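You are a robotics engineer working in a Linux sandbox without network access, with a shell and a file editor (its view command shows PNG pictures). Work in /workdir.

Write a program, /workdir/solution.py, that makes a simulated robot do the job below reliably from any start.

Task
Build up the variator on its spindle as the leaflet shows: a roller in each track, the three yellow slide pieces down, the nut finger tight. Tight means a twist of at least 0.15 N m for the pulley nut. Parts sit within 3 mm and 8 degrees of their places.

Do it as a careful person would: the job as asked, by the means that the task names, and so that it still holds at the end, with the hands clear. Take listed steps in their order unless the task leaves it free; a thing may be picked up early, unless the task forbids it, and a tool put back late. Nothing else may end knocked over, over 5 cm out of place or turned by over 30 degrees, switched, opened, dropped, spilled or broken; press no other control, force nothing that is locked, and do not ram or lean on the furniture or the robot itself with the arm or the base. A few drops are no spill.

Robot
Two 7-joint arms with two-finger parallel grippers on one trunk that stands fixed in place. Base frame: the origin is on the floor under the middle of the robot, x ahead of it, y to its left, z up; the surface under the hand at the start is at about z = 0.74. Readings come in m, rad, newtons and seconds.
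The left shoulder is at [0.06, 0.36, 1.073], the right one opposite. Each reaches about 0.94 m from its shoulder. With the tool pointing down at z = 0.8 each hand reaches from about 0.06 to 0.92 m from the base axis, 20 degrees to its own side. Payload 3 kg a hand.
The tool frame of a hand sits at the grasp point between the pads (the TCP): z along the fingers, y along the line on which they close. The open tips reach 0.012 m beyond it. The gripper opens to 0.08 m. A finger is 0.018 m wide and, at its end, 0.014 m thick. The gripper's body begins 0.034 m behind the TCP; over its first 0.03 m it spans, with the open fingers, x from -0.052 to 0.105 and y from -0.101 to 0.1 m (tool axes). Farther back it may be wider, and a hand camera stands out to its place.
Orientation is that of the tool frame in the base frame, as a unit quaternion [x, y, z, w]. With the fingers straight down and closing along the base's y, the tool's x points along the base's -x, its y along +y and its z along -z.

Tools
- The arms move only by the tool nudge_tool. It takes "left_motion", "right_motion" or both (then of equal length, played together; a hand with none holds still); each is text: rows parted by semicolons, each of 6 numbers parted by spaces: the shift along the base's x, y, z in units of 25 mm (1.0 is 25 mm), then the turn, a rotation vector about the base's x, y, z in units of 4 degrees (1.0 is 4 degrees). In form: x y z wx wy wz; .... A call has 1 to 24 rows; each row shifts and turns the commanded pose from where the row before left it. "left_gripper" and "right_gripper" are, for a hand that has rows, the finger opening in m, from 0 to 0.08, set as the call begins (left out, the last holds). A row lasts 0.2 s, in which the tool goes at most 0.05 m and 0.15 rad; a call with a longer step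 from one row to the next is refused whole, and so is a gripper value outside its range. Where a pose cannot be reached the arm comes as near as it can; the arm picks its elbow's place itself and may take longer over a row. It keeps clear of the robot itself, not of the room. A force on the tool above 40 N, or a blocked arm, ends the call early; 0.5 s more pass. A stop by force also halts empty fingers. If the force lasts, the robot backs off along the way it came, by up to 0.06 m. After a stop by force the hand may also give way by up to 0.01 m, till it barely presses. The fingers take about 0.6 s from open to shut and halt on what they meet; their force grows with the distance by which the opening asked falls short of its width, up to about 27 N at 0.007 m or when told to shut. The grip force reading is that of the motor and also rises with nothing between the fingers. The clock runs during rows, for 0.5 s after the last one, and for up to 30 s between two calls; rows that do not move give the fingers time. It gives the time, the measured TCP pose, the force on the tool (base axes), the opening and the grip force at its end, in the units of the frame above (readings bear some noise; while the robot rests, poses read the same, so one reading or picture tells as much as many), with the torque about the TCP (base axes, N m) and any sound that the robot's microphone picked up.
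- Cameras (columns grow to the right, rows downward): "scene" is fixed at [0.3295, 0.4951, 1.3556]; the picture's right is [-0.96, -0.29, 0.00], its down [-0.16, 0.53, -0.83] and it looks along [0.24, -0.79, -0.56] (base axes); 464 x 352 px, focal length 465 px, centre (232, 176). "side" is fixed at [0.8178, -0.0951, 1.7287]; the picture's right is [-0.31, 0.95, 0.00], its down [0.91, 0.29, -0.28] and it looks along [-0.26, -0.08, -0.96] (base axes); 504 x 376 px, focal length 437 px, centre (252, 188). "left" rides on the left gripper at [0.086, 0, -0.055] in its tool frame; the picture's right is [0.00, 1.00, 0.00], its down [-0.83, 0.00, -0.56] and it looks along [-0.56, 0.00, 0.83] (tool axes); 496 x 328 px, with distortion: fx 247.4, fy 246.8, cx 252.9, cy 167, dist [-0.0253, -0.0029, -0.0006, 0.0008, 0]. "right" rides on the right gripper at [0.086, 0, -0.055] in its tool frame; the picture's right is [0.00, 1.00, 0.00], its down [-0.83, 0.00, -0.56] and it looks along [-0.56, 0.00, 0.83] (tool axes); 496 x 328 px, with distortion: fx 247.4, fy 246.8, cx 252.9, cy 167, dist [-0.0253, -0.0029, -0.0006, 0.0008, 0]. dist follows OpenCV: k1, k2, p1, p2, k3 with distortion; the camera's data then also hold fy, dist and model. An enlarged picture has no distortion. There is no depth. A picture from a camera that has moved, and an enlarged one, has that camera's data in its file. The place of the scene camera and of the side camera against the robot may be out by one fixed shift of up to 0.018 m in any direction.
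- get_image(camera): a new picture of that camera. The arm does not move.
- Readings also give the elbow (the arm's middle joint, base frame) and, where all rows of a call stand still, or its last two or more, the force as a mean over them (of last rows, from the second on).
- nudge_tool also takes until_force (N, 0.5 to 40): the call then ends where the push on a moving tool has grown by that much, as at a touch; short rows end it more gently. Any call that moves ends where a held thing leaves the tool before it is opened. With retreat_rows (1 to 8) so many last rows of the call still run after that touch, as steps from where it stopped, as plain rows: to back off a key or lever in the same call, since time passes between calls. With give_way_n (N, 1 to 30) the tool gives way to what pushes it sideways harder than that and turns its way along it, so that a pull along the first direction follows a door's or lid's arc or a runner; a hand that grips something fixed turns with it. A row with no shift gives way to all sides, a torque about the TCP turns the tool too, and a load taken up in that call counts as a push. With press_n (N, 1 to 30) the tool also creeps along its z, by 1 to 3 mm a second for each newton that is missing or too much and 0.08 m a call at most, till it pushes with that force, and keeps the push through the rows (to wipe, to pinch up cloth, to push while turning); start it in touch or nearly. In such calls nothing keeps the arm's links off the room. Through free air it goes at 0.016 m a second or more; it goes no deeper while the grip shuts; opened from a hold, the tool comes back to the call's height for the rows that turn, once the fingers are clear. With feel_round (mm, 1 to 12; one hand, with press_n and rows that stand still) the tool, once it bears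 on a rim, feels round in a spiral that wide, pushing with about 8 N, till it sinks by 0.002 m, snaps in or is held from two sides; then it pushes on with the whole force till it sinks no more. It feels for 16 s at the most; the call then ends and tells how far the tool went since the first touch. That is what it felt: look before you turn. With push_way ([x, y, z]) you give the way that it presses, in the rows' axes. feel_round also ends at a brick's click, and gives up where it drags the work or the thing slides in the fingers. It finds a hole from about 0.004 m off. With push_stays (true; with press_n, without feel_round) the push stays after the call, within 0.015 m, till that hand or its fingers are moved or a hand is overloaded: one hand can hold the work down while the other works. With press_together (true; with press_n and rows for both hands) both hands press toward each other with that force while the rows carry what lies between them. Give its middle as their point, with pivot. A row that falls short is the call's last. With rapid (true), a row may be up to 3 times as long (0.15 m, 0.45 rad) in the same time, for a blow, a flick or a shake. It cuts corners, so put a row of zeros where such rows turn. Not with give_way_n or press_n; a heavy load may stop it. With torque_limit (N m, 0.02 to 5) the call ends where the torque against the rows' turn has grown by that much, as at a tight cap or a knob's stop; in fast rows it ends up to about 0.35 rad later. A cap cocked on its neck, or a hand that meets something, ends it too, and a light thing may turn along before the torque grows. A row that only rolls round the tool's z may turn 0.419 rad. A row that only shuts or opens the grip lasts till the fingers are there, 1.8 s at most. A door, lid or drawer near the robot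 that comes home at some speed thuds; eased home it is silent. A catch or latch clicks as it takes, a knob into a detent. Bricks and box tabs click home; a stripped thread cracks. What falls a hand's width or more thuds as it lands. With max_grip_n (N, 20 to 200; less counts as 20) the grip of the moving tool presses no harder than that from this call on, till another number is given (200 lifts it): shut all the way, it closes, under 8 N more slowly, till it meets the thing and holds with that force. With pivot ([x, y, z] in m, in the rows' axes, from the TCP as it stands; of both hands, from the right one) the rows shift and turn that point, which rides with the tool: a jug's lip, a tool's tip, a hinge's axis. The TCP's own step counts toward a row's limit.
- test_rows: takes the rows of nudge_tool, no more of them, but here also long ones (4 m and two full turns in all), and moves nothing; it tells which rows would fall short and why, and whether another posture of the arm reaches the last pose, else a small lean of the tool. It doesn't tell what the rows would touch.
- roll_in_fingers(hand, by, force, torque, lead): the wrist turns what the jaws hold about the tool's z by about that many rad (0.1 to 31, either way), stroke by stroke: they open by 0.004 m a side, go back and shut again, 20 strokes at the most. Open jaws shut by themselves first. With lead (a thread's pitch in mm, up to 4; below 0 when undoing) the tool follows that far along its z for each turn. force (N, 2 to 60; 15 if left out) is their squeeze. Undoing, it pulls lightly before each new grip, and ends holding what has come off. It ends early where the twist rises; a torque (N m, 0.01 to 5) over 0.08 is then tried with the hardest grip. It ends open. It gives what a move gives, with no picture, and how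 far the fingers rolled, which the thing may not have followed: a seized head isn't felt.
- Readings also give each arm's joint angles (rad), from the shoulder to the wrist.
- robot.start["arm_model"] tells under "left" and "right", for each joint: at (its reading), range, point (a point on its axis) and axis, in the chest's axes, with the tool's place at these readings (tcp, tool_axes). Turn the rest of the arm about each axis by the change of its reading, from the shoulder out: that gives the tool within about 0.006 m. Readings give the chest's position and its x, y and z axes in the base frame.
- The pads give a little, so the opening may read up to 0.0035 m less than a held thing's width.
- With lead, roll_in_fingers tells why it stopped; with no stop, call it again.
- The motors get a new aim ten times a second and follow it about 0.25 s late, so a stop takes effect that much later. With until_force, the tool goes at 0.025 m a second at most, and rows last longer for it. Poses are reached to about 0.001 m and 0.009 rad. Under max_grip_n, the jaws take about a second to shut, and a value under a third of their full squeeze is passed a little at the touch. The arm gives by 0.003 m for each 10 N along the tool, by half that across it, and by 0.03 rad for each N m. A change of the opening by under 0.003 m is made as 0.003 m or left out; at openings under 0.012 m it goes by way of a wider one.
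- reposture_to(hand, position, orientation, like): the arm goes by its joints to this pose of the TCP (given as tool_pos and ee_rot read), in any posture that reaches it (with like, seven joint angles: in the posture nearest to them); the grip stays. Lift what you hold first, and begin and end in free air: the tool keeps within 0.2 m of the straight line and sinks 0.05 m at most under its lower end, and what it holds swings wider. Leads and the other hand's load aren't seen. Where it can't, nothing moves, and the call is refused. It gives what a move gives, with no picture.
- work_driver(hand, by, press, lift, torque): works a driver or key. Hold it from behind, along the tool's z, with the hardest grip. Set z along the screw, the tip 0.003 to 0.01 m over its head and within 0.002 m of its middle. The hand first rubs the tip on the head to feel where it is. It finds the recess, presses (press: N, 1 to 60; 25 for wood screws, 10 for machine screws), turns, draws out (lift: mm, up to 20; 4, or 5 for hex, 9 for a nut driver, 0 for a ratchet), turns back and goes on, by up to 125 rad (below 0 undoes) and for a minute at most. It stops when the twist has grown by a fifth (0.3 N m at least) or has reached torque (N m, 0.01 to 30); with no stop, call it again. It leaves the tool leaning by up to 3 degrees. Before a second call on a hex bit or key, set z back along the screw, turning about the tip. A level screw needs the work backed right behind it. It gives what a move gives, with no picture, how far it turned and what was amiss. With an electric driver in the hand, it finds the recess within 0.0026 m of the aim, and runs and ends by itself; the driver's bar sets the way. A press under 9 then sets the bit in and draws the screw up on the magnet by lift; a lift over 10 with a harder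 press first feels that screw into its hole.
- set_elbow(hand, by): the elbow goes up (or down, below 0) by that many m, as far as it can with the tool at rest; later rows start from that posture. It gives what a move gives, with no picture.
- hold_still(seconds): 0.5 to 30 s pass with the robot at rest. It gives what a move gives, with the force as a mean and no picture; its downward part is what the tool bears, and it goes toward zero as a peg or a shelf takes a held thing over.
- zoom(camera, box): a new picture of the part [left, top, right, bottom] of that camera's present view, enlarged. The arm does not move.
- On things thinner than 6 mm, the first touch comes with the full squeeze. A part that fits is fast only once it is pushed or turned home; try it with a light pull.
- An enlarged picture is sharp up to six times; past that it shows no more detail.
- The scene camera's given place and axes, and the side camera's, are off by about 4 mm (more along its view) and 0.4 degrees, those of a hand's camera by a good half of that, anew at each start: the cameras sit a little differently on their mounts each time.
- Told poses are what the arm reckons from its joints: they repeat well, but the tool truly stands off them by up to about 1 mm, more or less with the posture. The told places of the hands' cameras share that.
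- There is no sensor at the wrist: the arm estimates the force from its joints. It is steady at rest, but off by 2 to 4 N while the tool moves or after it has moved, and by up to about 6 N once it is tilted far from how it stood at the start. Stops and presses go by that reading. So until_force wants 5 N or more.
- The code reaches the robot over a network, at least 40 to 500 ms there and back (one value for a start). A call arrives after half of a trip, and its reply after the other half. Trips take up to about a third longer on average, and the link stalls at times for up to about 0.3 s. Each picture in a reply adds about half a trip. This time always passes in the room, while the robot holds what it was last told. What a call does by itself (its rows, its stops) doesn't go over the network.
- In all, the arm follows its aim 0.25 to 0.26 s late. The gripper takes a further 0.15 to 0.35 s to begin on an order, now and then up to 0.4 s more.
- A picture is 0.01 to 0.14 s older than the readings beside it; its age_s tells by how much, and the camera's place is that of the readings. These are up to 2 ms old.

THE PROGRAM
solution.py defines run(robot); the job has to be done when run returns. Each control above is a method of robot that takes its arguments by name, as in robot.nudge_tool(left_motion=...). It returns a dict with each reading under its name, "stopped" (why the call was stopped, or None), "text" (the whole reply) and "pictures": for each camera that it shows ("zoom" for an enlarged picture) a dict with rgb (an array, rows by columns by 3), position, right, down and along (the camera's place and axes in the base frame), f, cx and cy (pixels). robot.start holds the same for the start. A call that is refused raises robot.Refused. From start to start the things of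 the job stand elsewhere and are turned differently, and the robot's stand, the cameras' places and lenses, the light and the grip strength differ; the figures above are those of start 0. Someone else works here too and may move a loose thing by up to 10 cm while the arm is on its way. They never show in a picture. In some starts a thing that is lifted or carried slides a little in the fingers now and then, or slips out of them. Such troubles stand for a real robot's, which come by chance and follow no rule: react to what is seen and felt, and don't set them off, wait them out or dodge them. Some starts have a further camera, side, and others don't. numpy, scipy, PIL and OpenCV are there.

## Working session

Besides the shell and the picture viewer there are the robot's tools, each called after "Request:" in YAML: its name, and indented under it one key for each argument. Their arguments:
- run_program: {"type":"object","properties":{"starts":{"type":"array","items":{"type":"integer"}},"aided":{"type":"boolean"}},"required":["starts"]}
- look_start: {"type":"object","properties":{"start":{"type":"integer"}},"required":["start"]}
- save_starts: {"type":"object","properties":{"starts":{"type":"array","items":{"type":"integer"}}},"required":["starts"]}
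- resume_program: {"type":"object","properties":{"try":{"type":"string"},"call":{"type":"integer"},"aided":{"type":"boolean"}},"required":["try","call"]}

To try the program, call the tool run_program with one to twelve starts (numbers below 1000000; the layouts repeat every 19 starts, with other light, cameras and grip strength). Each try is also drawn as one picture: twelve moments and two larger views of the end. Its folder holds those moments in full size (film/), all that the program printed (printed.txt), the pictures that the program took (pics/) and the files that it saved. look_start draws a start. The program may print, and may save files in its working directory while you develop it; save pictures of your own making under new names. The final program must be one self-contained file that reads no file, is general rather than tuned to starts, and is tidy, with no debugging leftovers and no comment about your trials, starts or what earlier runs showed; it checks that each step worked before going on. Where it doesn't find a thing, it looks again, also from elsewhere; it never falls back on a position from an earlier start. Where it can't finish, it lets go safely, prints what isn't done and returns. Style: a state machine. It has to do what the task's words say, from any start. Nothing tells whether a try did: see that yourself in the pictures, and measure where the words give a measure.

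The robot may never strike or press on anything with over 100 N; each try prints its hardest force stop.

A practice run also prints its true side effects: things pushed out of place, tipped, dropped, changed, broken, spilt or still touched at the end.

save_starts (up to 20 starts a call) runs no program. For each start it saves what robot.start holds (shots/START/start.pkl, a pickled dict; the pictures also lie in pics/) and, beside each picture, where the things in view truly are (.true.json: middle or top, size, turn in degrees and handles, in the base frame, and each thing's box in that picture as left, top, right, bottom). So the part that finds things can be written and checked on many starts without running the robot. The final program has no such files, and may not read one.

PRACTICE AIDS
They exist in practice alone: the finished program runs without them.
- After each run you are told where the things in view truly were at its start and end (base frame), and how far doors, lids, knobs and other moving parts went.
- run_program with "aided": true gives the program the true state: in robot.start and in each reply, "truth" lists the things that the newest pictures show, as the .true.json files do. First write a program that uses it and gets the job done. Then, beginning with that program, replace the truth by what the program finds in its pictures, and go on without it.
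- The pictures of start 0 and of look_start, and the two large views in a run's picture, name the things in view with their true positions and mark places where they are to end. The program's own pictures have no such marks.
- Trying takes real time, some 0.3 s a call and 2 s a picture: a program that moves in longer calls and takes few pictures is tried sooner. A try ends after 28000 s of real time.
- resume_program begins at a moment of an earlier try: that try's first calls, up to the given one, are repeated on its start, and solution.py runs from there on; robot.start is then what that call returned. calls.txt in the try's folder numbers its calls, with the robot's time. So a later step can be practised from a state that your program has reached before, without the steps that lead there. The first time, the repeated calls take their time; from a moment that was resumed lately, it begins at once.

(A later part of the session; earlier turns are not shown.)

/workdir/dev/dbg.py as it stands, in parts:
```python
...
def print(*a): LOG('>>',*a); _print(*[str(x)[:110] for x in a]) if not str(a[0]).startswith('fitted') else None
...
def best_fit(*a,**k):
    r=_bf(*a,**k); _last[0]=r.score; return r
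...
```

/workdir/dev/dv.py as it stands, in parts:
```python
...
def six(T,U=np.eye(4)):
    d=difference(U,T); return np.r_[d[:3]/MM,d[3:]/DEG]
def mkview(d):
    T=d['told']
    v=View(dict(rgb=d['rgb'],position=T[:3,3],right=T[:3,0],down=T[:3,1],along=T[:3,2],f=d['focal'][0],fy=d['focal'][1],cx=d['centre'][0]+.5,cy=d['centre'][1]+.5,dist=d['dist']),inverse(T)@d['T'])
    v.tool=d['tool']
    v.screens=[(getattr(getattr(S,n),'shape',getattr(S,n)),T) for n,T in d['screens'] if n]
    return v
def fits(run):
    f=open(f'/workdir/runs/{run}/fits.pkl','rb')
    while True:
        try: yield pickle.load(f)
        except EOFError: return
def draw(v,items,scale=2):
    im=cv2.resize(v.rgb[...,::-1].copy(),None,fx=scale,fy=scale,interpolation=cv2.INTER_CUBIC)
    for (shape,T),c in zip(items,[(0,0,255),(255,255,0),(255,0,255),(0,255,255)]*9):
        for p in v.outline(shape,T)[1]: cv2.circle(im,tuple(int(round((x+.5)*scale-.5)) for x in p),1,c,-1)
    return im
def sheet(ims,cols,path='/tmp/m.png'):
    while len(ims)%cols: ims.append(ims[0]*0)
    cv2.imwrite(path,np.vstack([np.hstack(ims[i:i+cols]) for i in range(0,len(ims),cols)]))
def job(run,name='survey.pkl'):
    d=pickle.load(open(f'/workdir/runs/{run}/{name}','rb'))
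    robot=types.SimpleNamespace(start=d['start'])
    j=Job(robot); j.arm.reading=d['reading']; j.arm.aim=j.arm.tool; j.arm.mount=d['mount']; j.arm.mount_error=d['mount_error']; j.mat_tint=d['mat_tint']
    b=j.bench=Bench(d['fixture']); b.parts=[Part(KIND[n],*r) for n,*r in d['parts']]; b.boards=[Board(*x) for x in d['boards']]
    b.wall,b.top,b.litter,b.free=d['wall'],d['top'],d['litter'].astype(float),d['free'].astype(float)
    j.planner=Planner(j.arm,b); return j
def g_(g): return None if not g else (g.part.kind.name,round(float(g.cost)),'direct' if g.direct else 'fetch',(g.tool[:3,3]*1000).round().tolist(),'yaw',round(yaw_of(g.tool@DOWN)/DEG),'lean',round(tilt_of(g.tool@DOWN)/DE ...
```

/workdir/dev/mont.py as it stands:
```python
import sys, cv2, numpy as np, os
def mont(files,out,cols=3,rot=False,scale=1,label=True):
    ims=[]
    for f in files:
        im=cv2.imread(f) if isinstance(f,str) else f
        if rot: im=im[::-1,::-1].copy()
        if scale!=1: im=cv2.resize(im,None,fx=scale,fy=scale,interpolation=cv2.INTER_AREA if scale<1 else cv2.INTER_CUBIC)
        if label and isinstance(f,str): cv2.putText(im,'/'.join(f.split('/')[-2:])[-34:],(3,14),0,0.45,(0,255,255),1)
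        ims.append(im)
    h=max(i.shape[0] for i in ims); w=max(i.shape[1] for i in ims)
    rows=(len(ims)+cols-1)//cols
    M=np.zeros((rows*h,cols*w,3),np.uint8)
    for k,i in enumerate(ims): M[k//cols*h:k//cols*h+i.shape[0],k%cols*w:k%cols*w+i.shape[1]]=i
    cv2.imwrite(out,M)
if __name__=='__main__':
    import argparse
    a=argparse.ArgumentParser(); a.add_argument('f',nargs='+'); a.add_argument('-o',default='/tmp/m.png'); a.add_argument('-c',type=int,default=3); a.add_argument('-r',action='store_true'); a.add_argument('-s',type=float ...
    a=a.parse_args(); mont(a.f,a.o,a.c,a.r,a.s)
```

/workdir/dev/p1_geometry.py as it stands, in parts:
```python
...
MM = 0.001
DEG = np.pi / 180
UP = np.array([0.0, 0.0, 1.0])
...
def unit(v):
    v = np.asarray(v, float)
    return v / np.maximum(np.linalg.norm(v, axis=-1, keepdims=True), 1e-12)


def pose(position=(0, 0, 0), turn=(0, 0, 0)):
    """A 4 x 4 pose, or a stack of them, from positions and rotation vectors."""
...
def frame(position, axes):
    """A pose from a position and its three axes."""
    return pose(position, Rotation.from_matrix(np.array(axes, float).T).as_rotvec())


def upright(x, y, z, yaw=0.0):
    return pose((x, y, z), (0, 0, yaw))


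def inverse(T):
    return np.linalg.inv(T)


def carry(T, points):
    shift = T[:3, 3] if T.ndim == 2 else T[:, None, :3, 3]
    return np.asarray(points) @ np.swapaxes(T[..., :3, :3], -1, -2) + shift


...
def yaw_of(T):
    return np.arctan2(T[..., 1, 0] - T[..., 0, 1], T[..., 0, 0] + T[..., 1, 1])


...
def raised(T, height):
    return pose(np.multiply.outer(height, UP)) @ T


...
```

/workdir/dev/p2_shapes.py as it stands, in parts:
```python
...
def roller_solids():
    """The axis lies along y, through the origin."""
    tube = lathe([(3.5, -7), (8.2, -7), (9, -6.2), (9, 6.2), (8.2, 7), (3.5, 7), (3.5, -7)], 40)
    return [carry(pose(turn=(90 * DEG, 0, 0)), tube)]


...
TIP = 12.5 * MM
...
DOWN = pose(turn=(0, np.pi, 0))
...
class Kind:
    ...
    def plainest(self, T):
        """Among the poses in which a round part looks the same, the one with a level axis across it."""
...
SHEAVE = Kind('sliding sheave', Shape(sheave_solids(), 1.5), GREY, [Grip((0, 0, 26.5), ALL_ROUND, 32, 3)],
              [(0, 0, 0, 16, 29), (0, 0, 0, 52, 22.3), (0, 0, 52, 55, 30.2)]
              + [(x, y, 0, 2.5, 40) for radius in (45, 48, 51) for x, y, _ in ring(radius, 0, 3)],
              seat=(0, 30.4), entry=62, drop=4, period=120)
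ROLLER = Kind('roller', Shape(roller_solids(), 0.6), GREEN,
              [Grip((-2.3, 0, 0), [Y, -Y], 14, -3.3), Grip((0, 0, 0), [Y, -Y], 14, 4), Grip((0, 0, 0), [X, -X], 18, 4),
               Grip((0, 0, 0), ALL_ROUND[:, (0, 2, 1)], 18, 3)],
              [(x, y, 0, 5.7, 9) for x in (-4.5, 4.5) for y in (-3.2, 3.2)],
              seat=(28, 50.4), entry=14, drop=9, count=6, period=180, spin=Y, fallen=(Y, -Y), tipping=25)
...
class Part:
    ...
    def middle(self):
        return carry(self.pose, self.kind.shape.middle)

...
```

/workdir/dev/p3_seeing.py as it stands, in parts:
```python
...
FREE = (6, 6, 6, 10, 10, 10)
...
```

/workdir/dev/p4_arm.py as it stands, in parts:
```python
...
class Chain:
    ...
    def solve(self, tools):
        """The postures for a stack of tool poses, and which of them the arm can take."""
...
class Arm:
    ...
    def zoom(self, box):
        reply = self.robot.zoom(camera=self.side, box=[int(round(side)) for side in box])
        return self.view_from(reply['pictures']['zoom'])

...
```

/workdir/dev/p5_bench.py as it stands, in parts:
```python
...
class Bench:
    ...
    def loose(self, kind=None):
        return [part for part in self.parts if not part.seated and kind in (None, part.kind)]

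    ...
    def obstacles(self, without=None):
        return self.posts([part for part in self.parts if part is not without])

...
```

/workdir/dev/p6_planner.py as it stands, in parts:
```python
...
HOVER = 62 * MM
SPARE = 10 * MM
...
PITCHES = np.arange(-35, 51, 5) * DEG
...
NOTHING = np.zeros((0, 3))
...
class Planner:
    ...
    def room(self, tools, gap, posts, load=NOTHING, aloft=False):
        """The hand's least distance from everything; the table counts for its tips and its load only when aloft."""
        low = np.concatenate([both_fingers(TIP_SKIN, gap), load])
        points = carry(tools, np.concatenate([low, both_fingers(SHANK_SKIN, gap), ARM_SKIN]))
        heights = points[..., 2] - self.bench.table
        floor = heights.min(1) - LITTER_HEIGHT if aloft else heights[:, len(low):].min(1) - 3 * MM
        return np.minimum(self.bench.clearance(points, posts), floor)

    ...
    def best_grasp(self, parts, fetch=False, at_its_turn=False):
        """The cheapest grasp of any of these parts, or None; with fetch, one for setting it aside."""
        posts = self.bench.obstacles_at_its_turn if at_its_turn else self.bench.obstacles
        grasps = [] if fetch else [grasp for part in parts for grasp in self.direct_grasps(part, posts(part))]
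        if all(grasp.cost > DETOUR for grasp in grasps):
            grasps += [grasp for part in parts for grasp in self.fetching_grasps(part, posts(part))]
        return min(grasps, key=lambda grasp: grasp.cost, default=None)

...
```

View /tmp/m.png

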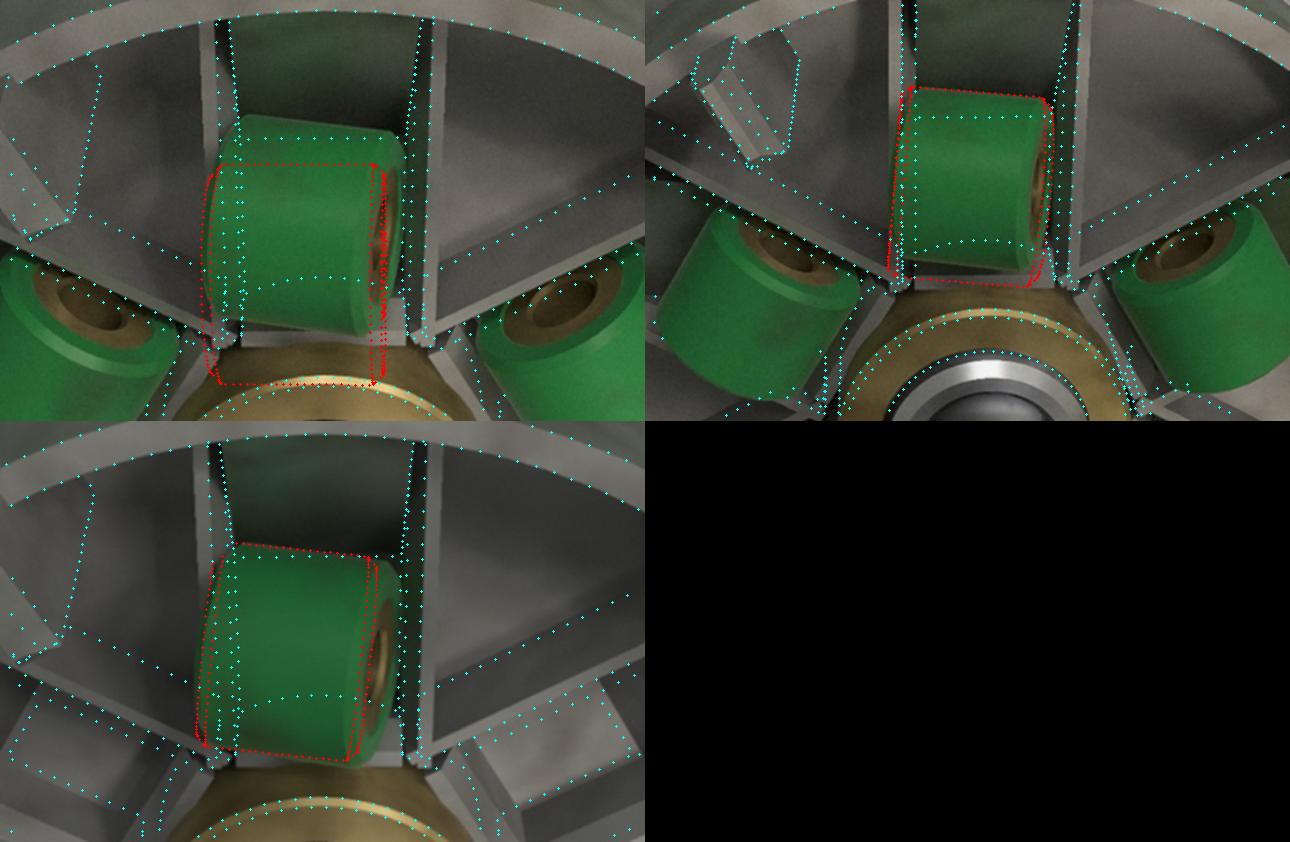

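```bash
cd /workdir; awk '$1>272 && $1<288' runs/020_start1/trace.txt | cut -c1-220; echo; awk '$1>236 && $1<250' runs/020_start1/trace.txt | cut -c1-220; echo; grep -v looks runs/020_start0/log.txt | cut -c1-200 | awk '$1>325 && $1<400';  awk '$1>355 && $1<374' runs/020_start0/trace.txt | cut -c1-220
```

```text
 274.0 r nudge tool [ 661.6 -222.3  840.9] yaw -30 aim-tool [-0.1  0.2  0.2 -0.3 -0.1 -0. ] F [-0.4 -0.3  1. ] gap 13.0 q [0.23, 0.53, -0.01, 1.96, 0.02, 0.65, 0.73] ['until_force'] 
 276.3 r nudge tool [ 661.6 -221.2  840.9] yaw -30 aim-tool [-0.5 -0.2  0.2 -0.2 -0.1 -0.1] F [0.3 0.5 0.1] gap 13.0 q [0.24, 0.53, -0.01, 1.96, 0.01, 0.66, 0.75] [] 
 277.9 r nudge tool [ 661.7 -221.3  821.1] yaw -30 aim-tool [-0.6 -0.1  0.7 -0.1  0.1 -0.1] F [-0.8 -0.1  0.5] gap 13.0 q [0.24, 0.57, -0.01, 1.95, 0.01, 0.63, 0.75] ['until_force'] 
 278.7 r nudge tool [ 660.6 -221.6  822. ] yaw -30 aim-tool [ 0.   0.1  0.2 -0.3 -0.  -0.2] F [-0.2  0.7 -0.2] gap 13.0 q [0.24, 0.57, -0.01, 1.95, 0.01, 0.63, 0.75] [] 
 279.5 r nudge tool [ 660.6 -221.5  822. ] yaw -31 aim-tool [0.4 0.1 0.  0.1 0.  0.1] F [ 0.  -0.1 -0.6] gap 13.0 q [0.25, 0.57, -0.02, 1.95, 0.0, 0.62, 0.77] [] 
 280.4 r nudge tool [ 661.1 -221.2  821.6] yaw -30 aim-tool [ 0.2 -0.1  0.3 -0.   0.1 -0. ] F [-0.2  1.4  0.5] gap 13.0 q [0.24, 0.57, -0.02, 1.95, 0.01, 0.63, 0.75] [] 
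 281.6 r nudge tool [ 661.5 -221.3  811.9] yaw -30 aim-tool [-0.2 -0.   0.6  0.1  0.  -0. ] F [ 0.  -0.3 -0.5] gap 13.0 q [0.24, 0.59, -0.02, 1.95, 0.01, 0.61, 0.75] ['until_force'] 
 282.8 r nudge tool [ 661.5 -221.3  811.9] yaw -30 aim-tool [-0.2 -0.   0.6  0.1  0.  -0. ] F [ 0.2 -0.1 -0.5] gap 16.9 q [0.24, 0.59, -0.02, 1.95, 0.01, 0.61, 0.75] ['right_gripper'] 
 284.4 r nudge tool [ 660.8 -221.6  874.1] yaw -30 aim-tool [ 0.5  0.3  0.4  0.1  0.  -0. ] F [ 0.7  0.7 -0.9] gap 16.9 q [0.25, 0.47, -0.02, 1.96, 0.01, 0.72, 0.76] [] 
 286.8 r nudge tool [ 661.7 -221.4  903.8] yaw -30 aim-tool [-0.4  0.1  0.7  0.1  0.  -0. ] F [-0.2  1.  -0.3] gap 16.9 q [0.25, 0.42, -0.02, 1.95, 0.0, 0.78, 0.76] [] 

 238.0 r nudge tool [ 706.8 -248.2  841.8] yaw 150 aim-tool [-0.2  0.1 -0.6 -0.2  0.1  0. ] F [ 0.  -0.2  1.6] gap 13.0 q [0.14, 0.62, 0.04, 1.8, -0.02, 0.71, -2.44] [] 
 239.6 r nudge tool [ 706.9 -248.3  822.8] yaw 150 aim-tool [-0.3  0.2 -0.6 -0.2  0.1 -0.1] F [ 0.  -0.6  1.1] gap 13.0 q [0.14, 0.66, 0.04, 1.79, -0.02, 0.68, -2.44] ['until_force'] 
 240.4 r nudge tool [ 706.9 -248.2  823. ] yaw 150 aim-tool [-0.6  0.1 -1.3 -0.3  0.2 -0.2] F [-0.1 -0.5  1.1] gap 13.0 q [0.14, 0.66, 0.04, 1.79, -0.02, 0.68, -2.44] [] 
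 241.4 r nudge tool [ 705.8 -248.6  822.1] yaw 150 aim-tool [ 0.2  0.6 -1.  -0.4  0.2 -0.2] F [0.5 0.4 1.2] gap 13.0 q [0.14, 0.66, 0.04, 1.8, -0.02, 0.68, -2.44] [] 
 242.2 r nudge tool [ 706.9 -247.2  821.9] yaw 150 aim-tool [-0.3 -0.5 -0.7  0.1 -0.1 -0.3] F [-0.8  0.5  0. ] gap 13.0 q [0.14, 0.66, 0.03, 1.79, -0.03, 0.69, -2.43] [] 
 243.0 r nudge tool [ 706.9 -248.2  822. ] yaw 150 aim-tool [-0.5 -0.1 -0.7 -0.   0.1  0.2] F [-1.1 -0.3  1.1] gap 13.0 q [0.14, 0.66, 0.04, 1.79, -0.02, 0.68, -2.43] [] 
 243.8 r nudge tool [ 706.  -248.8  822. ] yaw 150 aim-tool [ 0.1  0.5 -0.5 -0.2  0.1 -0.1] F [ 0.4 -0.2  1.4] gap 13.0 q [0.13, 0.66, 0.04, 1.8, -0.02, 0.68, -2.44] [] 
 245.0 r nudge tool [ 706.3 -248.6  812.2] yaw 150 aim-tool [-0.2  0.3 -0.6 -0.2  0.1 -0.1] F [0.8 0.  2.3] gap 13.0 q [0.13, 0.68, 0.04, 1.79, -0.02, 0.66, -2.44] ['until_force'] 
 246.2 r nudge tool [ 706.3 -248.6  812.2] yaw 150 aim-tool [-0.2  0.3 -0.6 -0.2  0.1 -0.1] F [ 0.7 -0.2  2.4] gap 16.9 q [0.13, 0.68, 0.04, 1.79, -0.02, 0.66, -2.44] ['right_gripper'] 
 247.9 r nudge tool [ 705.8 -248.8  874.6] yaw 150 aim-tool [ 0.3  0.5 -1.  -0.2  0.1 -0.1] F [-0.3 -0.8 -0.3] gap 16.9 q [0.12, 0.56, 0.05, 1.81, -0.03, 0.76, -2.44] [] 

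   330   47   creep True [ 1.  -0.2  4.4  0.   0.2 -0.1] [-1.6 -0.2 -0.8]
   333   47   let go at [-1.2 -0.2  0.8  0.  -0.   0. ]
   333   47 >> set the roller aside
   333   48 choose approach ('roller', 0, 'direct', [701.0, -324.0, 764.0], 'yaw', -15, 'lean', 0)
   338   48 approach take [ 702.  -324.7  750.8   -0.    -0.3  165.4] False ('roller', 3, 'direct', [704.0, -325.0, 767.0], 'yaw', -15, 'lean', 0)
   346   48   in hand True 0.83 [ 0.   0.   0.2  0.3 -0.   0.2]
   350   48 taken 13.0
   355   49   in hand True 0.81 [-0.2  0.   0.5  0.2 -0.  -0.2]
   355   50   sheave 0.55 [ 0.2 -0.2 59.8]
   369   50   let go at [ 0.2 -0.1  6.9 -0.1  0.1  0. ]
   369   50   sits roller False [-1.4  0.8  2.5  0.   0.   0. ] 11.3
   369   50 >> check: the roller does not sit right
   372   50 choose approach ('roller', 32, 'direct', [611.0, -176.0, 816.0], 'yaw', -28, 'lean', 11)
   377   51 approach take [ 602.  -170.1  807.4   -1.4   -4.4  145.7] False ('roller', 60, 'direct', [606.0, -174.0, 822.0], 'yaw', 147, 'lean', 30)
   386   51   in hand True 0.28 [-27.9   7.8  14.9   0.2  -0.    0.9]
   386   51 >> take: the roller is not between the fingers
   389   52 choose approach ('roller', 53, 'fetch', [712.0, -142.0, 759.0], 'yaw', -172, 'lean', 10)
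   398   53 approach take [ 711.5 -143.4  750.8    0.     0.    98.4] False ('roller', 53, 'fetch', [712.0, -143.0, 761.0], 'yaw', -172, 'lean', 10)
 357.6 r nudge tool [ 610.7 -171.3  842.1] yaw -30 aim-tool [-0.3 -0.5 -0.7  0.3  0.  -0. ] F [ 1.   1.1 -1.1] gap 13.0 q [0.35, 0.45, -0.02, 2.1, 0.01, 0.59, 0.86] [] 
 359.4 r nudge tool [ 610.1 -171.5  823.4] yaw -30 aim-tool [ 0.3 -0.3 -0.5  0.3  0.  -0. ] F [-0.8  0.5 -1.3] gap 13.0 q [0.35, 0.49, -0.02, 2.1, 0.01, 0.55, 0.86] ['until_force'] 
 360.3 r nudge tool [ 610.3 -172.3  823.6] yaw -30 aim-tool [ 0.3  0.3 -1.1 -0.1 -0.1 -0.1] F [-1.2  1.8  0.1] gap 13.0 q [0.34, 0.49, -0.01, 2.1, 0.02, 0.55, 0.84] [] 
 361.3 r nudge tool [ 610.4 -172.1  822.3] yaw -30 aim-tool [ 0.2  0.4 -0.3 -0.2 -0.1 -0.1] F [-0.6  1.3  0.5] gap 13.0 q [0.34, 0.49, -0.01, 2.1, 0.02, 0.55, 0.84] [] 
 362.2 r nudge tool [ 610.4 -172.1  823.5] yaw -30 aim-tool [ 0.2  0.5 -1.1  0.2 -0.  -0.1] F [-1.4 -0.2 -0.2] gap 13.0 q [0.35, 0.49, -0.02, 2.1, 0.01, 0.55, 0.85] [] 
 363.1 r nudge tool [ 609.9 -171.4  822.3] yaw -30 aim-tool [ 0.7  0.1 -0.4 -0.1 -0.1 -0.2] F [-0.9  0.3 -0.1] gap 13.0 q [0.34, 0.49, -0.01, 2.1, 0.02, 0.55, 0.84] [] 
 364.1 r nudge tool [ 610.9 -171.3  823.1] yaw -30 aim-tool [ 0.  -0.4 -0.8 -0.3 -0.2 -0.2] F [-0.3 -1.3  0.2] gap 13.0 q [0.34, 0.49, -0.01, 2.1, 0.02, 0.55, 0.84] [] 
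 365.4 r nudge tool [ 610.6 -171.6  813.4] yaw -30 aim-tool [ 0.3 -0.1 -1.  -0.3 -0.2 -0.2] F [-1.2 -0.7  0.5] gap 13.0 q [0.34, 0.51, -0.01, 2.1, 0.02, 0.53, 0.84] ['until_force'] 
 367.1 r nudge tool [ 610.6 -171.9  813.4] yaw -30 aim-tool [ 0.3  0.2 -1.   0.1 -0.2 -0.2] F [-1.4  1.  -0.6] gap 17.0 q [0.35, 0.51, -0.02, 2.1, 0.02, 0.53, 0.85] ['right_gripper'] 
 368.8 r nudge tool [ 610.6 -171.9  874.8] yaw -30 aim-tool [ 0.3  0.2 -0.4  0.1 -0.2 -0.2] F [-0.8  1.4  0.6] gap 17.0 q [0.35, 0.38, -0.02, 2.11, 0.01, 0.65, 0.85] [] 
 371.6 r nudge tool [ 610.9 -171.5  905.2] yaw -30 aim-tool [ 0.  -0.2 -0.8  0.1 -0.2 -0.2] F [-0.7  0.5 -0.6] gap 17.0 q [0.35, 0.32, -0.02, 2.1, 0.01, 0.72, 0.85] [] 
 373.1 r repos tool [ 610.8 -175.4  878.2] yaw -28 aim-tool [ 0.1 -0.2  0.2 -0.1 -0.1  0.2] F [-1.4  1.5  0.7] gap 17.0 q [0.29, 0.4, 0.0, 2.04, 0.24, 0.79, 0.61] [] 
```

```bash
cd /workdir; awk '$2>362 && $2<372' runs/020_start0/calls.txt; cat > solution.py <<'EOF'
def run(robot):
    def z(): robot.zoom(camera='right', box=[170,150,336,260])
    def show(r): print(r['time'], r['right_tool_pos'], r['right_force'], r['right_finger_gap'], r['stopped'])
    show(robot.start); z()
    show(robot.nudge_tool(right_motion='0 0 0 0 0 0', right_gripper=0.017)); z()
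    for k in range(4):
        show(robot.nudge_tool(right_motion='0 0 0.12 0 0 0')); z()
EOF
```

```text
243 362.2 s nudge_tool
244 363.1 s nudge_tool
245 364.1 s nudge_tool
246 365.4 s nudge_tool
247 367.1 s nudge_tool
248 368.8 s nudge_tool
249 369.1 s zoom
250 371.6 s nudge_tool
```

Request:
resume_program:
  try: "020_start0"
  call: 246

```text
start 0: the program ran to its end; ended at 373 s after 11 calls; force stops 0; side effects: none; picture: runs/021_start0/film.png
truly, at the start (base frame, m): pulley boss middle [0.536, -0.164, 0.755], turned -128.0 degrees; sliding sheave middle [0.694, -0.342, 0.76], turned -125.0 degrees; roller weight middle [0.762, -0.122, 0.749], turned -148.0 degrees; roller weight middle [0.757, -0.016, 0.749], turned -145.0 degrees; roller weight middle [0.832, 0.016, 0.749], turned 113.0 degrees; roller weight middle [0.509, -0.063, 0.749], turned -89.0 degrees; roller weight middle [0.488, 0.022, 0.749], turned 47.0 degrees; roller weight middle [0.712, -0.143, 0.749], turned -82.0 degrees; ramp plate middle [0.512, -0.415, 0.753], turned 12.0 degrees; slide piece middle [0.561, -0.083, 0.748], turned 138.0 degrees; slide piece middle [0.447, -0.186, 0.748], turned -133.0 degrees; slide piece middle [0.54, 0.039, 0.748], turned 37.0 degrees; pulley washer middle [0.771, -0.163, 0.747], turned -85.0 degrees; pulley nut middle [0.549, -0.223, 0.747], turned -29.0 degrees; steel plate middle [0.49, 0.117, 0.751], turned -90.0 degrees; release bearing middle [0.49, 0.227, 0.745], turned -90.0 degrees
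truly, at the end (base frame, m): pulley boss middle [0.633, -0.185, 0.785], turned -94.0 degrees; sliding sheave middle [0.633, -0.185, 0.79], turned -90.0 degrees; roller weight middle [0.609, -0.17, 0.79], turned 150.0 degrees; roller weight middle [0.609, -0.199, 0.79], turned -150.0 degrees; roller weight middle [0.832, 0.016, 0.749], turned 113.0 degrees; roller weight middle [0.634, -0.156, 0.79], turned -90.0 degrees; roller weight middle [0.657, -0.171, 0.79], turned 30.0 degrees; roller weight middle [0.712, -0.143, 0.749], turned -82.0 degrees; ramp plate middle [0.512, -0.415, 0.753], turned 12.0 degrees; slide piece middle [0.561, -0.083, 0.748], turned 138.0 degrees; slide piece middle [0.447, -0.186, 0.748], turned -133.0 degrees; slide piece middle [0.54, 0.039, 0.748], turned 37.0 degrees; pulley washer middle [0.771, -0.163, 0.747], turned -85.0 degrees; pulley nut middle [0.549, -0.223, 0.747], turned -29.0 degrees; leaflet middle [0.904, -0.232, 0.873], turned -90.0 degrees; steel plate middle [0.615, 0.117, 0.751], turned -90.0 degrees
365.4 [0.6105, -0.1715, 0.8134] [-1.2, -0.7, 0.5] 0.013 None
367.5 [0.6104, -0.1715, 0.8135] [0.9, 0.6, 1.3] 0.017 None
368.8 [0.6104, -0.1714, 0.8165] [0.6, 1.7, 0.6] 0.017 None
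370.1 [0.6102, -0.1715, 0.8189] [1.0, 0.5, 0.7] 0.017 None
371.4 [0.6114, -0.1712, 0.8226] [0.0, -0.4, -0.5] 0.017 None
372.7 [0.6111, -0.1712, 0.8252] [0.7, 0.7, 0.3] 0.017 None
```

```bash
cd /workdir; ls runs/021_start0/pics | tail -14; python3 dev/mont.py $(ls runs/021_start0/pics/*zoom.png | tail -6) -c 3 -s 0.9 -o /tmp/m.png
```

```text
286_zoom.json
286_zoom.png
288_zoom.json
288_zoom.png
290_zoom.json
290_zoom.png
293_zoom.json
293_zoom.png
295_zoom.json
295_zoom.png
297_zoom.json
297_zoom.png
```

View /tmp/m.png

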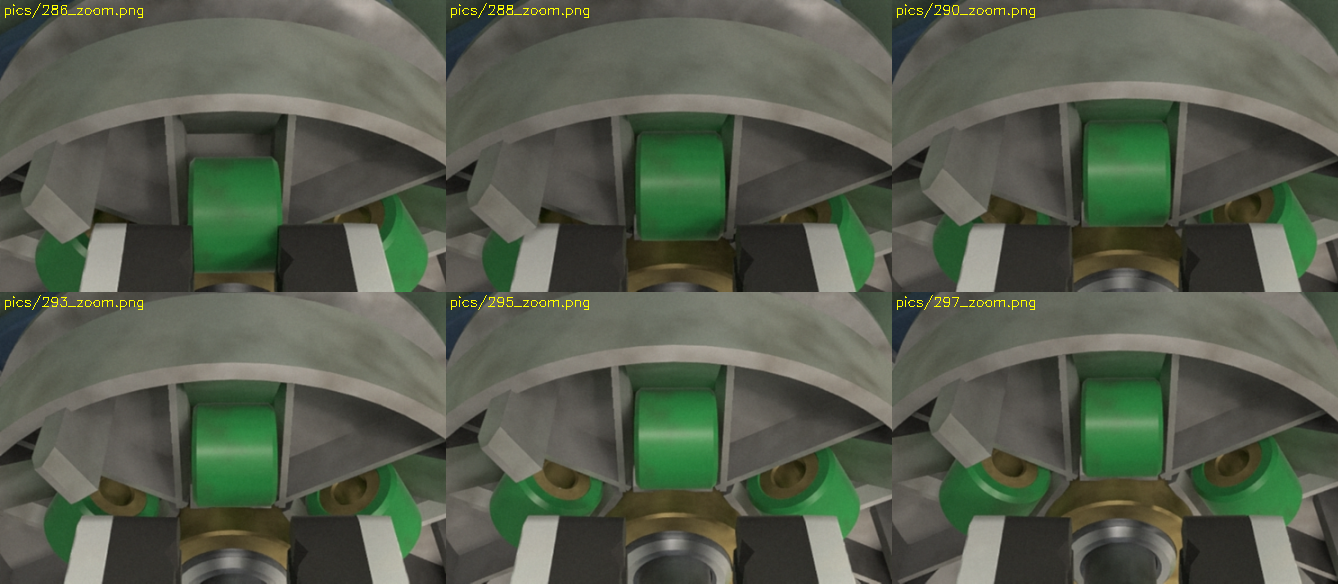

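```bash
cd /workdir/dev && sed -i 's/tube = lathe(\[(3.5, -7), (8.2, -7), (9, -6.2), (9, 6.2), (8.2, 7), (3.5, 7), (3.5, -7)\], 40)/tube = lathe([(3.5, -7.1), (8.35, -7.1), (9.15, -6.3), (9.15, 6.3), (8.35, 7.1), (3.5, 7.1), (3.5, -7.1)], 40)/' p2_shapes.py && cat > o3.py <<'EOF'
from dv import *
ims=[]
for run in ('020_start0','020_start1'):
    j=job(run); table=j.bench.table
    for t,name,T,score,ok,d in fits(run):
        if name=='roller' and ok and t>140 and t<420 and score<0.6:
            v=mkview(d)
            sh=[s for s in v.screens if s[0] is SHEAVE.shape][0][1]
            v.screens=[s for s in v.screens if s[0] is not SHEAVE.shape]
            seat=upright(*sh[:2,3],table+0.0504,150*DEG)@pose((0.028,0,0))
            g=[seat@pose((0,0,h*MM),(a*DEG,0,0)) for h in (0,4,8,12) for a in (-30,-20,-10,0,10,20,30)]
            f=best_fit(v,ROLLER.shape,g,4*MM,FREE,spin=Y,tries=6)
            rel=inverse(seat)@f.pose
            print(run,t,f.score,six(rel))
            ims.append(draw(v,[(ROLLER.shape,f.pose)],1.3))
sheet(ims,2)
EOF
python3 o3.py
```

```text
020_start0 368.8 0.6512043040434629 [ -0.4   1.4   1.4 -15.7  -0.   -0.1]
020_start0 373.1 0.6599054228519794 [ -0.1   1.3   1.5 -15.7  -0.   -0.1]
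020_start0 414.8 0.6780261657347139 [  1.    0.5   2.1 -15.   -0.   -0.5]
020_start0 414.8 0.6854041707247449 [-1.6  2.1 -0.1 14.4  0.8 -4.7]
020_start1 284.4 0.6509212482641978 [ -1.1   1.4   2.  -15.9  -0.   -0.3]
```

View /tmp/m.png

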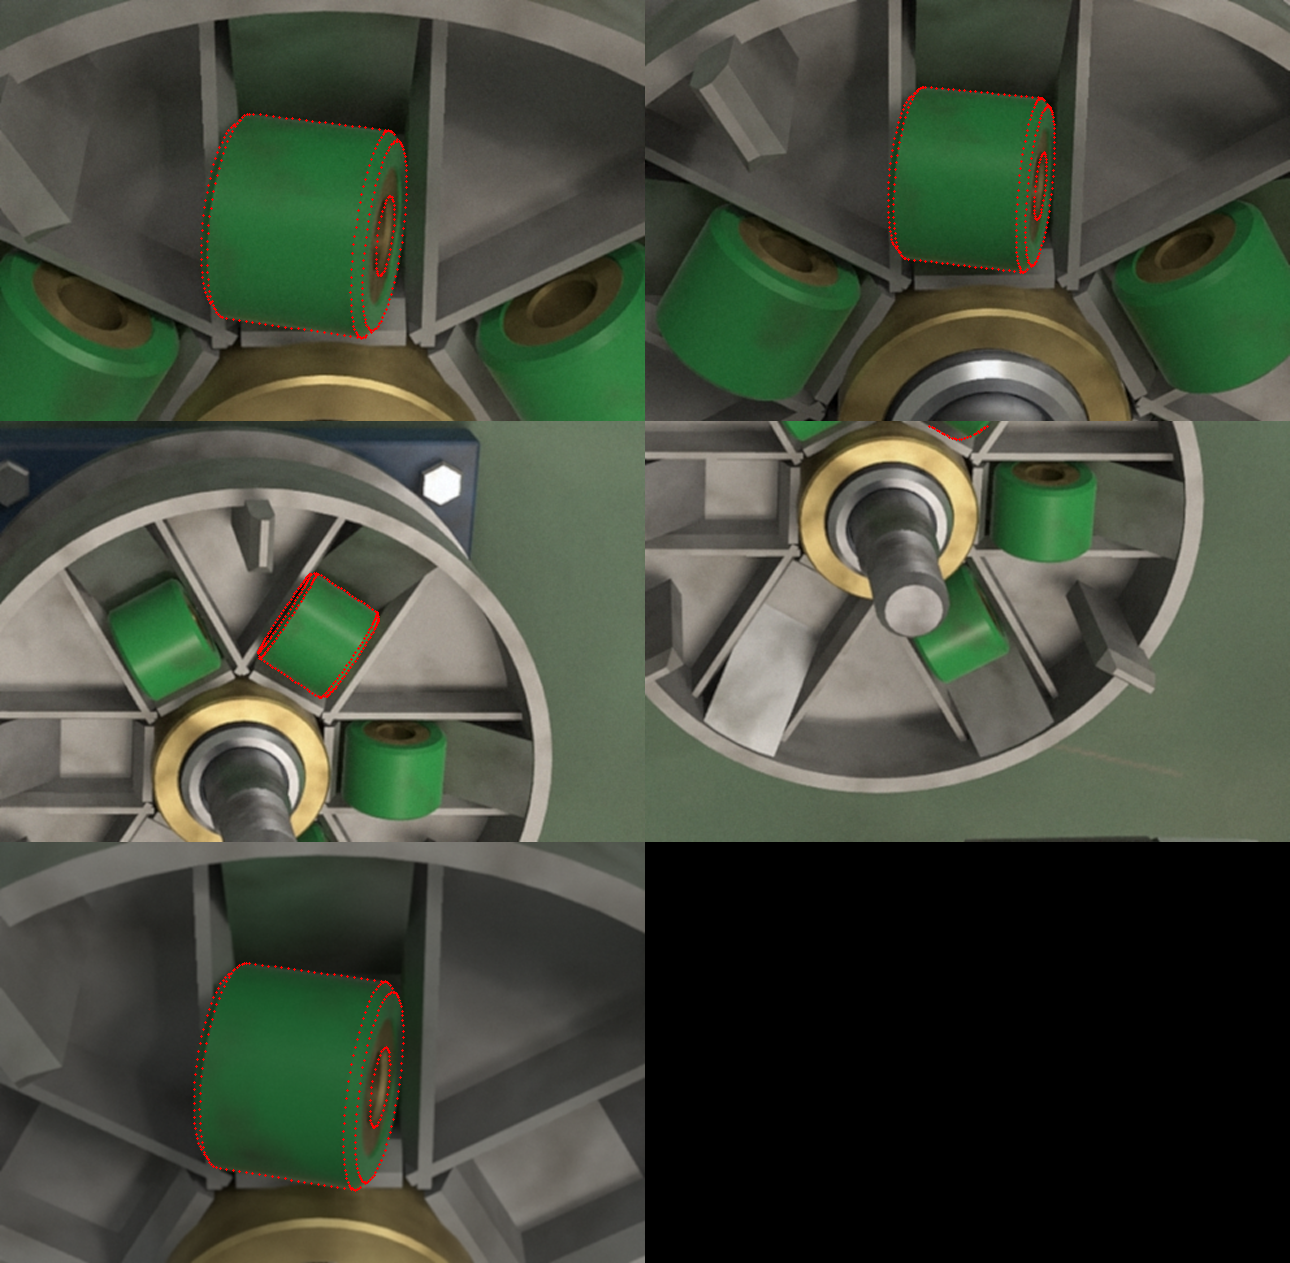

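```bash
cd /workdir; cat > solution.py <<'EOF'
import numpy as np
def run(robot):
    def z(): robot.zoom(camera='right', box=[170,150,336,260])
    def go(d,**k):
        r=robot.nudge_tool(right_motion=' '.join(f'{x/25:.4f}' for x in d)+' 0 0 0',**k)
        print(np.round(np.array(r['right_tool_pos'])*1000,1), r['right_force'], r['right_finger_gap'], (r['stopped'] or '')[:20])
    side=np.array([0.5,0.866,0])
    go([0,0,6])
    for k in range(6):
        go(3*side); z(); go(-3*side); go([0,0,-1.5])
    for k in range(5):
        go([0,0,-1.5])
    z()
EOF
```

```text
(no output)
```

Request:
resume_program:
  try: "020_start0"
  call: 246

```text
start 0: the program ran to its end; ended at 390 s after 31 calls; force stops 0; side effects: va roller0 is still touched; va roller1 is still touched; va roller3 is still touched; picture: runs/022_start0/film.png
truly, at the start (base frame, m): pulley boss middle [0.536, -0.164, 0.755], turned -128.0 degrees; sliding sheave middle [0.694, -0.342, 0.76], turned -125.0 degrees; roller weight middle [0.762, -0.122, 0.749], turned -148.0 degrees; roller weight middle [0.757, -0.016, 0.749], turned -145.0 degrees; roller weight middle [0.832, 0.016, 0.749], turned 113.0 degrees; roller weight middle [0.509, -0.063, 0.749], turned -89.0 degrees; roller weight middle [0.488, 0.022, 0.749], turned 47.0 degrees; roller weight middle [0.712, -0.143, 0.749], turned -82.0 degrees; ramp plate middle [0.512, -0.415, 0.753], turned 12.0 degrees; slide piece middle [0.561, -0.083, 0.748], turned 138.0 degrees; slide piece middle [0.447, -0.186, 0.748], turned -133.0 degrees; slide piece middle [0.54, 0.039, 0.748], turned 37.0 degrees; pulley washer middle [0.771, -0.163, 0.747], turned -85.0 degrees; pulley nut middle [0.549,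 -0.223, 0.747], turned -29.0 degrees; steel plate middle [0.49, 0.117, 0.751], turned -90.0 degrees; release bearing middle [0.49, 0.227, 0.745], turned -90.0 degrees
truly, at the end (base frame, m): pulley boss middle [0.633, -0.185, 0.785], turned -92.0 degrees; sliding sheave middle [0.632, -0.185, 0.79], turned -92.0 degrees; roller weight middle [0.61, -0.17, 0.794], turned 150.0 degrees; roller weight middle [0.608, -0.198, 0.79], turned -152.0 degrees; roller weight middle [0.832, 0.016, 0.749], turned 113.0 degrees; roller weight middle [0.634, -0.157, 0.79], turned -92.0 degrees; roller weight middle [0.657, -0.172, 0.79], turned 28.0 degrees; roller weight middle [0.712, -0.143, 0.749], turned -82.0 degrees; ramp plate middle [0.512, -0.415, 0.753], turned 12.0 degrees; slide piece middle [0.561, -0.083, 0.748], turned 138.0 degrees; slide piece middle [0.447, -0.186, 0.748], turned -133.0 degrees; slide piece middle [0.54, 0.039, 0.748], turned 37.0 degrees; pulley washer middle [0.771, -0.163, 0.747], turned -85.0 degrees; pulley nut middle [0.549, -0.223, 0.747], turned -29.0 degrees; leaflet middle [0.904, -0.232, 0.873], turned -90.0 degrees; steel plate middle [0.615, 0.117, 0.751], turned -90.0 degrees
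[ 610.3 -171.4  818.8] [-0.9, 0.7, -1.0] 0.013 
[ 612.4 -169.4  818.9] [-2.0, 0.4, 0.3] 0.013 
[ 611.  -172.   818.9] [-1.7, 1.3, -2.1] 0.013 
[ 610.9 -172.2  817.8] [-0.9, 3.0, 0.9] 0.013 
[ 612.3 -169.3  817.7] [-0.5, -0.3, -0.6] 0.013 
[ 610.8 -171.6  817.6] [-0.7, 0.8, -1.2] 0.013 
[ 610.9 -171.4  815.9] [-0.5, 0.7, 0.4] 0.013 
[ 612.2 -168.7  816.5] [-0.5, 1.2, 1.0] 0.013 
[ 610.9 -171.8  816.1] [-1.3, 0.1, -1.6] 0.013 
[ 611.  -171.3  815.1] [-0.2, -0.6, -2.1] 0.013 
[ 611.6 -169.2  814.9] [-0.5, 0.1, -0.7] 0.013 
[ 611.1 -172.1  815. ] [-0.7, 0.8, -0.6] 0.013 
[ 611.  -171.7  813.8] [-1.0, 3.1, 0.9] 0.013 
[ 612.2 -168.9  813.7] [-1.2, 0.3, 0.5] 0.013 
[ 611.1 -171.6  813.6] [0.4, 0.2, -0.7] 0.013 
[ 611.1 -171.6  811.8] [-0.1, 0.2, -1.4] 0.013 
[ 612.5 -168.9  811.6] [-0.8, -1.5, -0.1] 0.013 
[ 611.1 -171.7  811.7] [-0.1, 0.3, 0.1] 0.013 
[ 611.2 -171.5  811.3] [-1.3, 0.4, 1.1] 0.013 
[ 611.4 -171.4  811.3] [-1.9, 1.1, 3.3] 0.013 
[ 611.3 -171.3  811.2] [-1.5, -0.3, 7.3] 0.013 
[ 611.2 -171.1  811. ] [-2.0, -0.6, 9.7] 0.013 
[ 611.4 -171.1  811. ] [-3.6, -1.1, 13.5] 0.013 
[ 611.4 -171.1  811. ] [-4.9, -1.4, 16.1] 0.013
```

```bash
cd /workdir; python3 dev/mont.py $(ls runs/022_start0/pics/*zoom.png | tail -7) -c 4 -s 0.7 -o /tmp/m.png
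```

```text
(no output)
```

View /tmp/m.png

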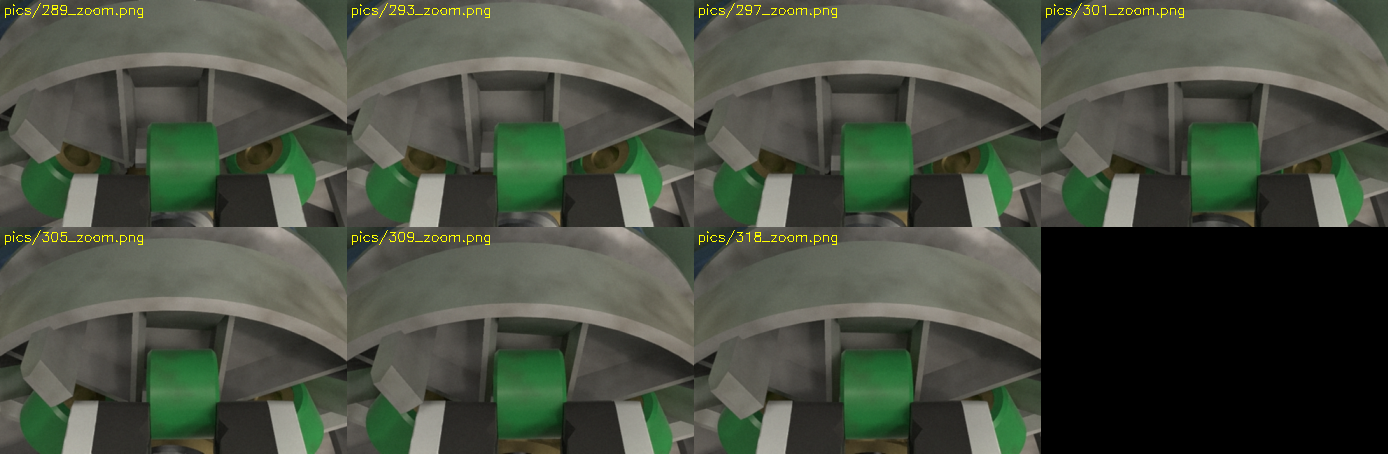

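```bash
cd /workdir; cat > solution.py <<'EOF'
import numpy as np
def run(robot):
    def z(): robot.zoom(camera='right', box=[170,100,336,210])
    def go(d,n=1,**k):
        r=robot.nudge_tool(right_motion=';'.join([' '.join(f'{x/25/n:.4f}' for x in d)+' 0 0 0']*n),**k)
        print(np.round(np.array(r['right_tool_pos'])*1000,1), r['right_force'], r['right_finger_gap'], (r['stopped'] or '')[:20])
        return r
    z()
    go([0,0,-50],5,right_gripper=0.004)
    r=go([0,0,-16],4,until_force=8)
    go([0,0,874.8-r['right_tool_pos'][2]*1000],5); z()
EOF
```

```text
(no output)
```

Request:
resume_program:
  try: "020_start0"
  call: 249

```text
start 0: the program ran to its end; ended at 375 s after 5 calls; force stops 0; side effects: none; picture: runs/023_start0/film.png
truly, at the start (base frame, m): pulley boss middle [0.536, -0.164, 0.755], turned -128.0 degrees; sliding sheave middle [0.694, -0.342, 0.76], turned -125.0 degrees; roller weight middle [0.762, -0.122, 0.749], turned -148.0 degrees; roller weight middle [0.757, -0.016, 0.749], turned -145.0 degrees; roller weight middle [0.832, 0.016, 0.749], turned 113.0 degrees; roller weight middle [0.509, -0.063, 0.749], turned -89.0 degrees; roller weight middle [0.488, 0.022, 0.749], turned 47.0 degrees; roller weight middle [0.712, -0.143, 0.749], turned -82.0 degrees; ramp plate middle [0.512, -0.415, 0.753], turned 12.0 degrees; slide piece middle [0.561, -0.083, 0.748], turned 138.0 degrees; slide piece middle [0.447, -0.186, 0.748], turned -133.0 degrees; slide piece middle [0.54, 0.039, 0.748], turned 37.0 degrees; pulley washer middle [0.771, -0.163, 0.747], turned -85.0 degrees; pulley nut middle [0.549, -0.223, 0.747], turned -29.0 degrees; steel plate middle [0.49, 0.117, 0.751], turned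 -90.0 degrees; release bearing middle [0.49, 0.227, 0.745], turned -90.0 degrees
truly, at the end (base frame, m): pulley boss middle [0.633, -0.185, 0.785], turned -94.0 degrees; sliding sheave middle [0.633, -0.185, 0.79], turned -90.0 degrees; roller weight middle [0.609, -0.171, 0.79], turned 150.0 degrees; roller weight middle [0.609, -0.199, 0.79], turned -150.0 degrees; roller weight middle [0.832, 0.016, 0.749], turned 113.0 degrees; roller weight middle [0.634, -0.156, 0.79], turned -90.0 degrees; roller weight middle [0.657, -0.171, 0.79], turned 30.0 degrees; roller weight middle [0.712, -0.143, 0.749], turned -82.0 degrees; ramp plate middle [0.512, -0.415, 0.753], turned 12.0 degrees; slide piece middle [0.561, -0.083, 0.748], turned 138.0 degrees; slide piece middle [0.447, -0.186, 0.748], turned -133.0 degrees; slide piece middle [0.54, 0.039, 0.748], turned 37.0 degrees; pulley washer middle [0.771, -0.163, 0.747], turned -85.0 degrees; pulley nut middle [0.549, -0.223, 0.747], turned -29.0 degrees; leaflet middle [0.904, -0.232, 0.873], turned -90.0 degrees; steel plate middle [0.615, 0.117, 0.751], turned -90.0 degrees
[ 610.5 -171.7  825.1] [0.7, -0.7, 0.6] 0.0037 
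[ 611.4 -171.4  811. ] [-0.5, 0.9, 0.2] 0.0037 stopped in row 4 (ri
[ 610.9 -171.4  874.7] [-1.5, -1.0, -2.0] 0.0037
```

```bash
cd /workdir; python3 dev/mont.py $(ls runs/023_start0/pics/*zoom.png | tail -2) -c 2 -s 0.8 -o /tmp/m.png
```

```text
(no output)
```

View /tmp/m.png

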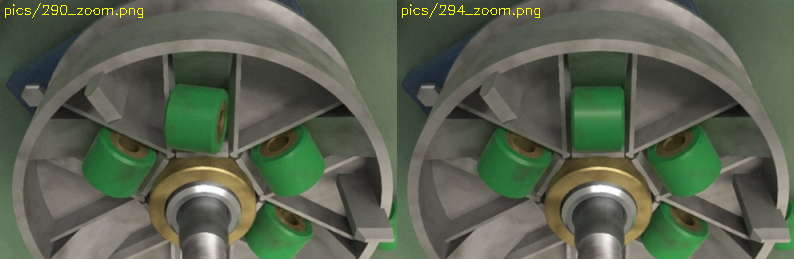

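```bash
cd /workdir/dev && cat > o4.py <<'EOF'
from dv import *
import time
j=job('020_start0','end.pkl'); b=j.bench; P=j.planner
print([(six(x.pose),x.half_width) for x in b.boards],b.wall)
part=b.loose(ROLLER)[0]; print(six(part.pose), len(part.missed))
posts=b.obstacles(part)
place=ROLLER.plainest(part.pose)
for gi,grip in enumerate(ROLLER.grips[1:3]):
  for axis in np.array(grip.axes)@place[:3,:3].T:
    up=unit(UP-axis[2]*axis)
    centre=carry(place,np.multiply(grip.centre,MM))+(TIP+(0.5-grip.bite)*MM)*up
    tools=frame(centre,[np.cross(up,axis),axis,-up])@pose(turn=np.outer(PITCHES,Y))
    lo=P.chain.solve(tools); hi=P.chain.solve(raised(tools,HOVER))
    print(gi,round(yaw_of(tools[7]@DOWN)/DEG),'\n',lo[1]*1,'\n',hi[1]*1,'\n',P.room(tools,grip.width*MM+SPARE,posts)*1000)
    if lo[1].any(): print(np.round(lo[0][lo[1]],2).tolist()[0])
j=job('020_start1','end.pkl'); b=j.bench; P=j.planner
print([(six(x.pose),x.half_width) for x in b.boards],b.wall)
part=[p for p in b.loose(ROLLER) if p.middle[0]>0.8][0]
g=P.best_grasp([part]); print(g_(g))
tools=raised(g.tool,np.array([0,30,62,77,92,112,140,170])*MM)
print(P.chain.solve(tools)[1]*1,P.room(tools,0.024,b.obstacles(),NOTHING,True)*1000)
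print(P.chain.low,P.chain.high)
EOF
python3 o4.py
```

```text
[(array([ 812.6, -230.6,  739.6,    0. ,    0. ,   -0.5]), np.float64(0.21600934559032695)), (array([870.1, 186.4, 739.6,   0. ,   0. ,  -0.5]), np.float64(0.05000260409602794))] -0.5335934462446865
[ 606.6 -171.1  794.1   -3.4  -11.4  147.3] 0
0 148 
 [1 1 1 1 1 1 1 1 1 1 1 1 1 0 0 0 0 0] 
 [1 1 1 1 1 1 1 1 1 1 1 1 1 1 0 0 0 0] 
 [0. 0. 0. 0. 0. 0. 0. 0. 0. 0. 0. 0. 0. 0. 0. 0. 0. 0.]
[0.19, 0.69, 0.0, 1.79, 0.57, 1.12, -2.81]
0 -32 
 [0 0 0 1 1 1 1 1 1 1 1 1 1 1 1 1 1 1] 
 [0 0 1 1 1 1 1 1 1 1 1 1 1 1 1 1 1 1] 
 [0. 0. 0. 0. 0. 0. 0. 0. 0. 0. 0. 0. 0. 0. 0. 0. 0. 0.]
[0.25, 0.52, 0.0, 2.2, -1.1, 0.17, 1.91]
1 58 
 [0 0 1 1 1 1 1 1 1 1 1 1 1 1 1 1 1 1] 
 [0 1 1 1 1 1 1 1 1 1 1 1 1 1 1 1 1 1] 
 [0. 0. 0. 0. 0. 0. 0. 0. 0. 0. 0. 0. 0. 0. 0. 0. 0. 0.]
[0.38, 0.51, 0.0, 2.17, 1.22, 0.27, -1.79]
1 -122 
 [1 1 1 0 0 0 0 0 0 0 1 1 1 0 0 0 0 0] 
 [1 0 0 0 0 0 0 0 0 0 0 1 1 1 0 0 0 0] 
 [0. 0. 0. 0. 0. 0. 0. 0. 0. 0. 0. 0. 0. 0. 0. 0. 0. 0.]
[0.43, 0.76, 0.0, 1.63, -0.33, 1.3, -3.54]
[(array([ 914.8, -288.3,  739.1,    0. ,    0. ,   -1.5]), np.float64(0.2155708313417354)), (array([921.8, 134.7, 739.1,   0. ,   0. ,   1.5]), np.float64(0.051522722057657525))] -0.5858130401708248
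('roller', 38, 'direct', [855.0, -449.0, 764.0], 'yaw', 58, 'lean', 20)
[1 1 1 1 1 1 1 1] [1.3 3.7 3.7 3.7 3.7 3.7 3.7 3.7]
[-2.8 -1.6 -2.8  0.5 -2.8 -0.5 -3.6] [2.8 1.6 2.8 3.  2.8 3.  2. ]
```

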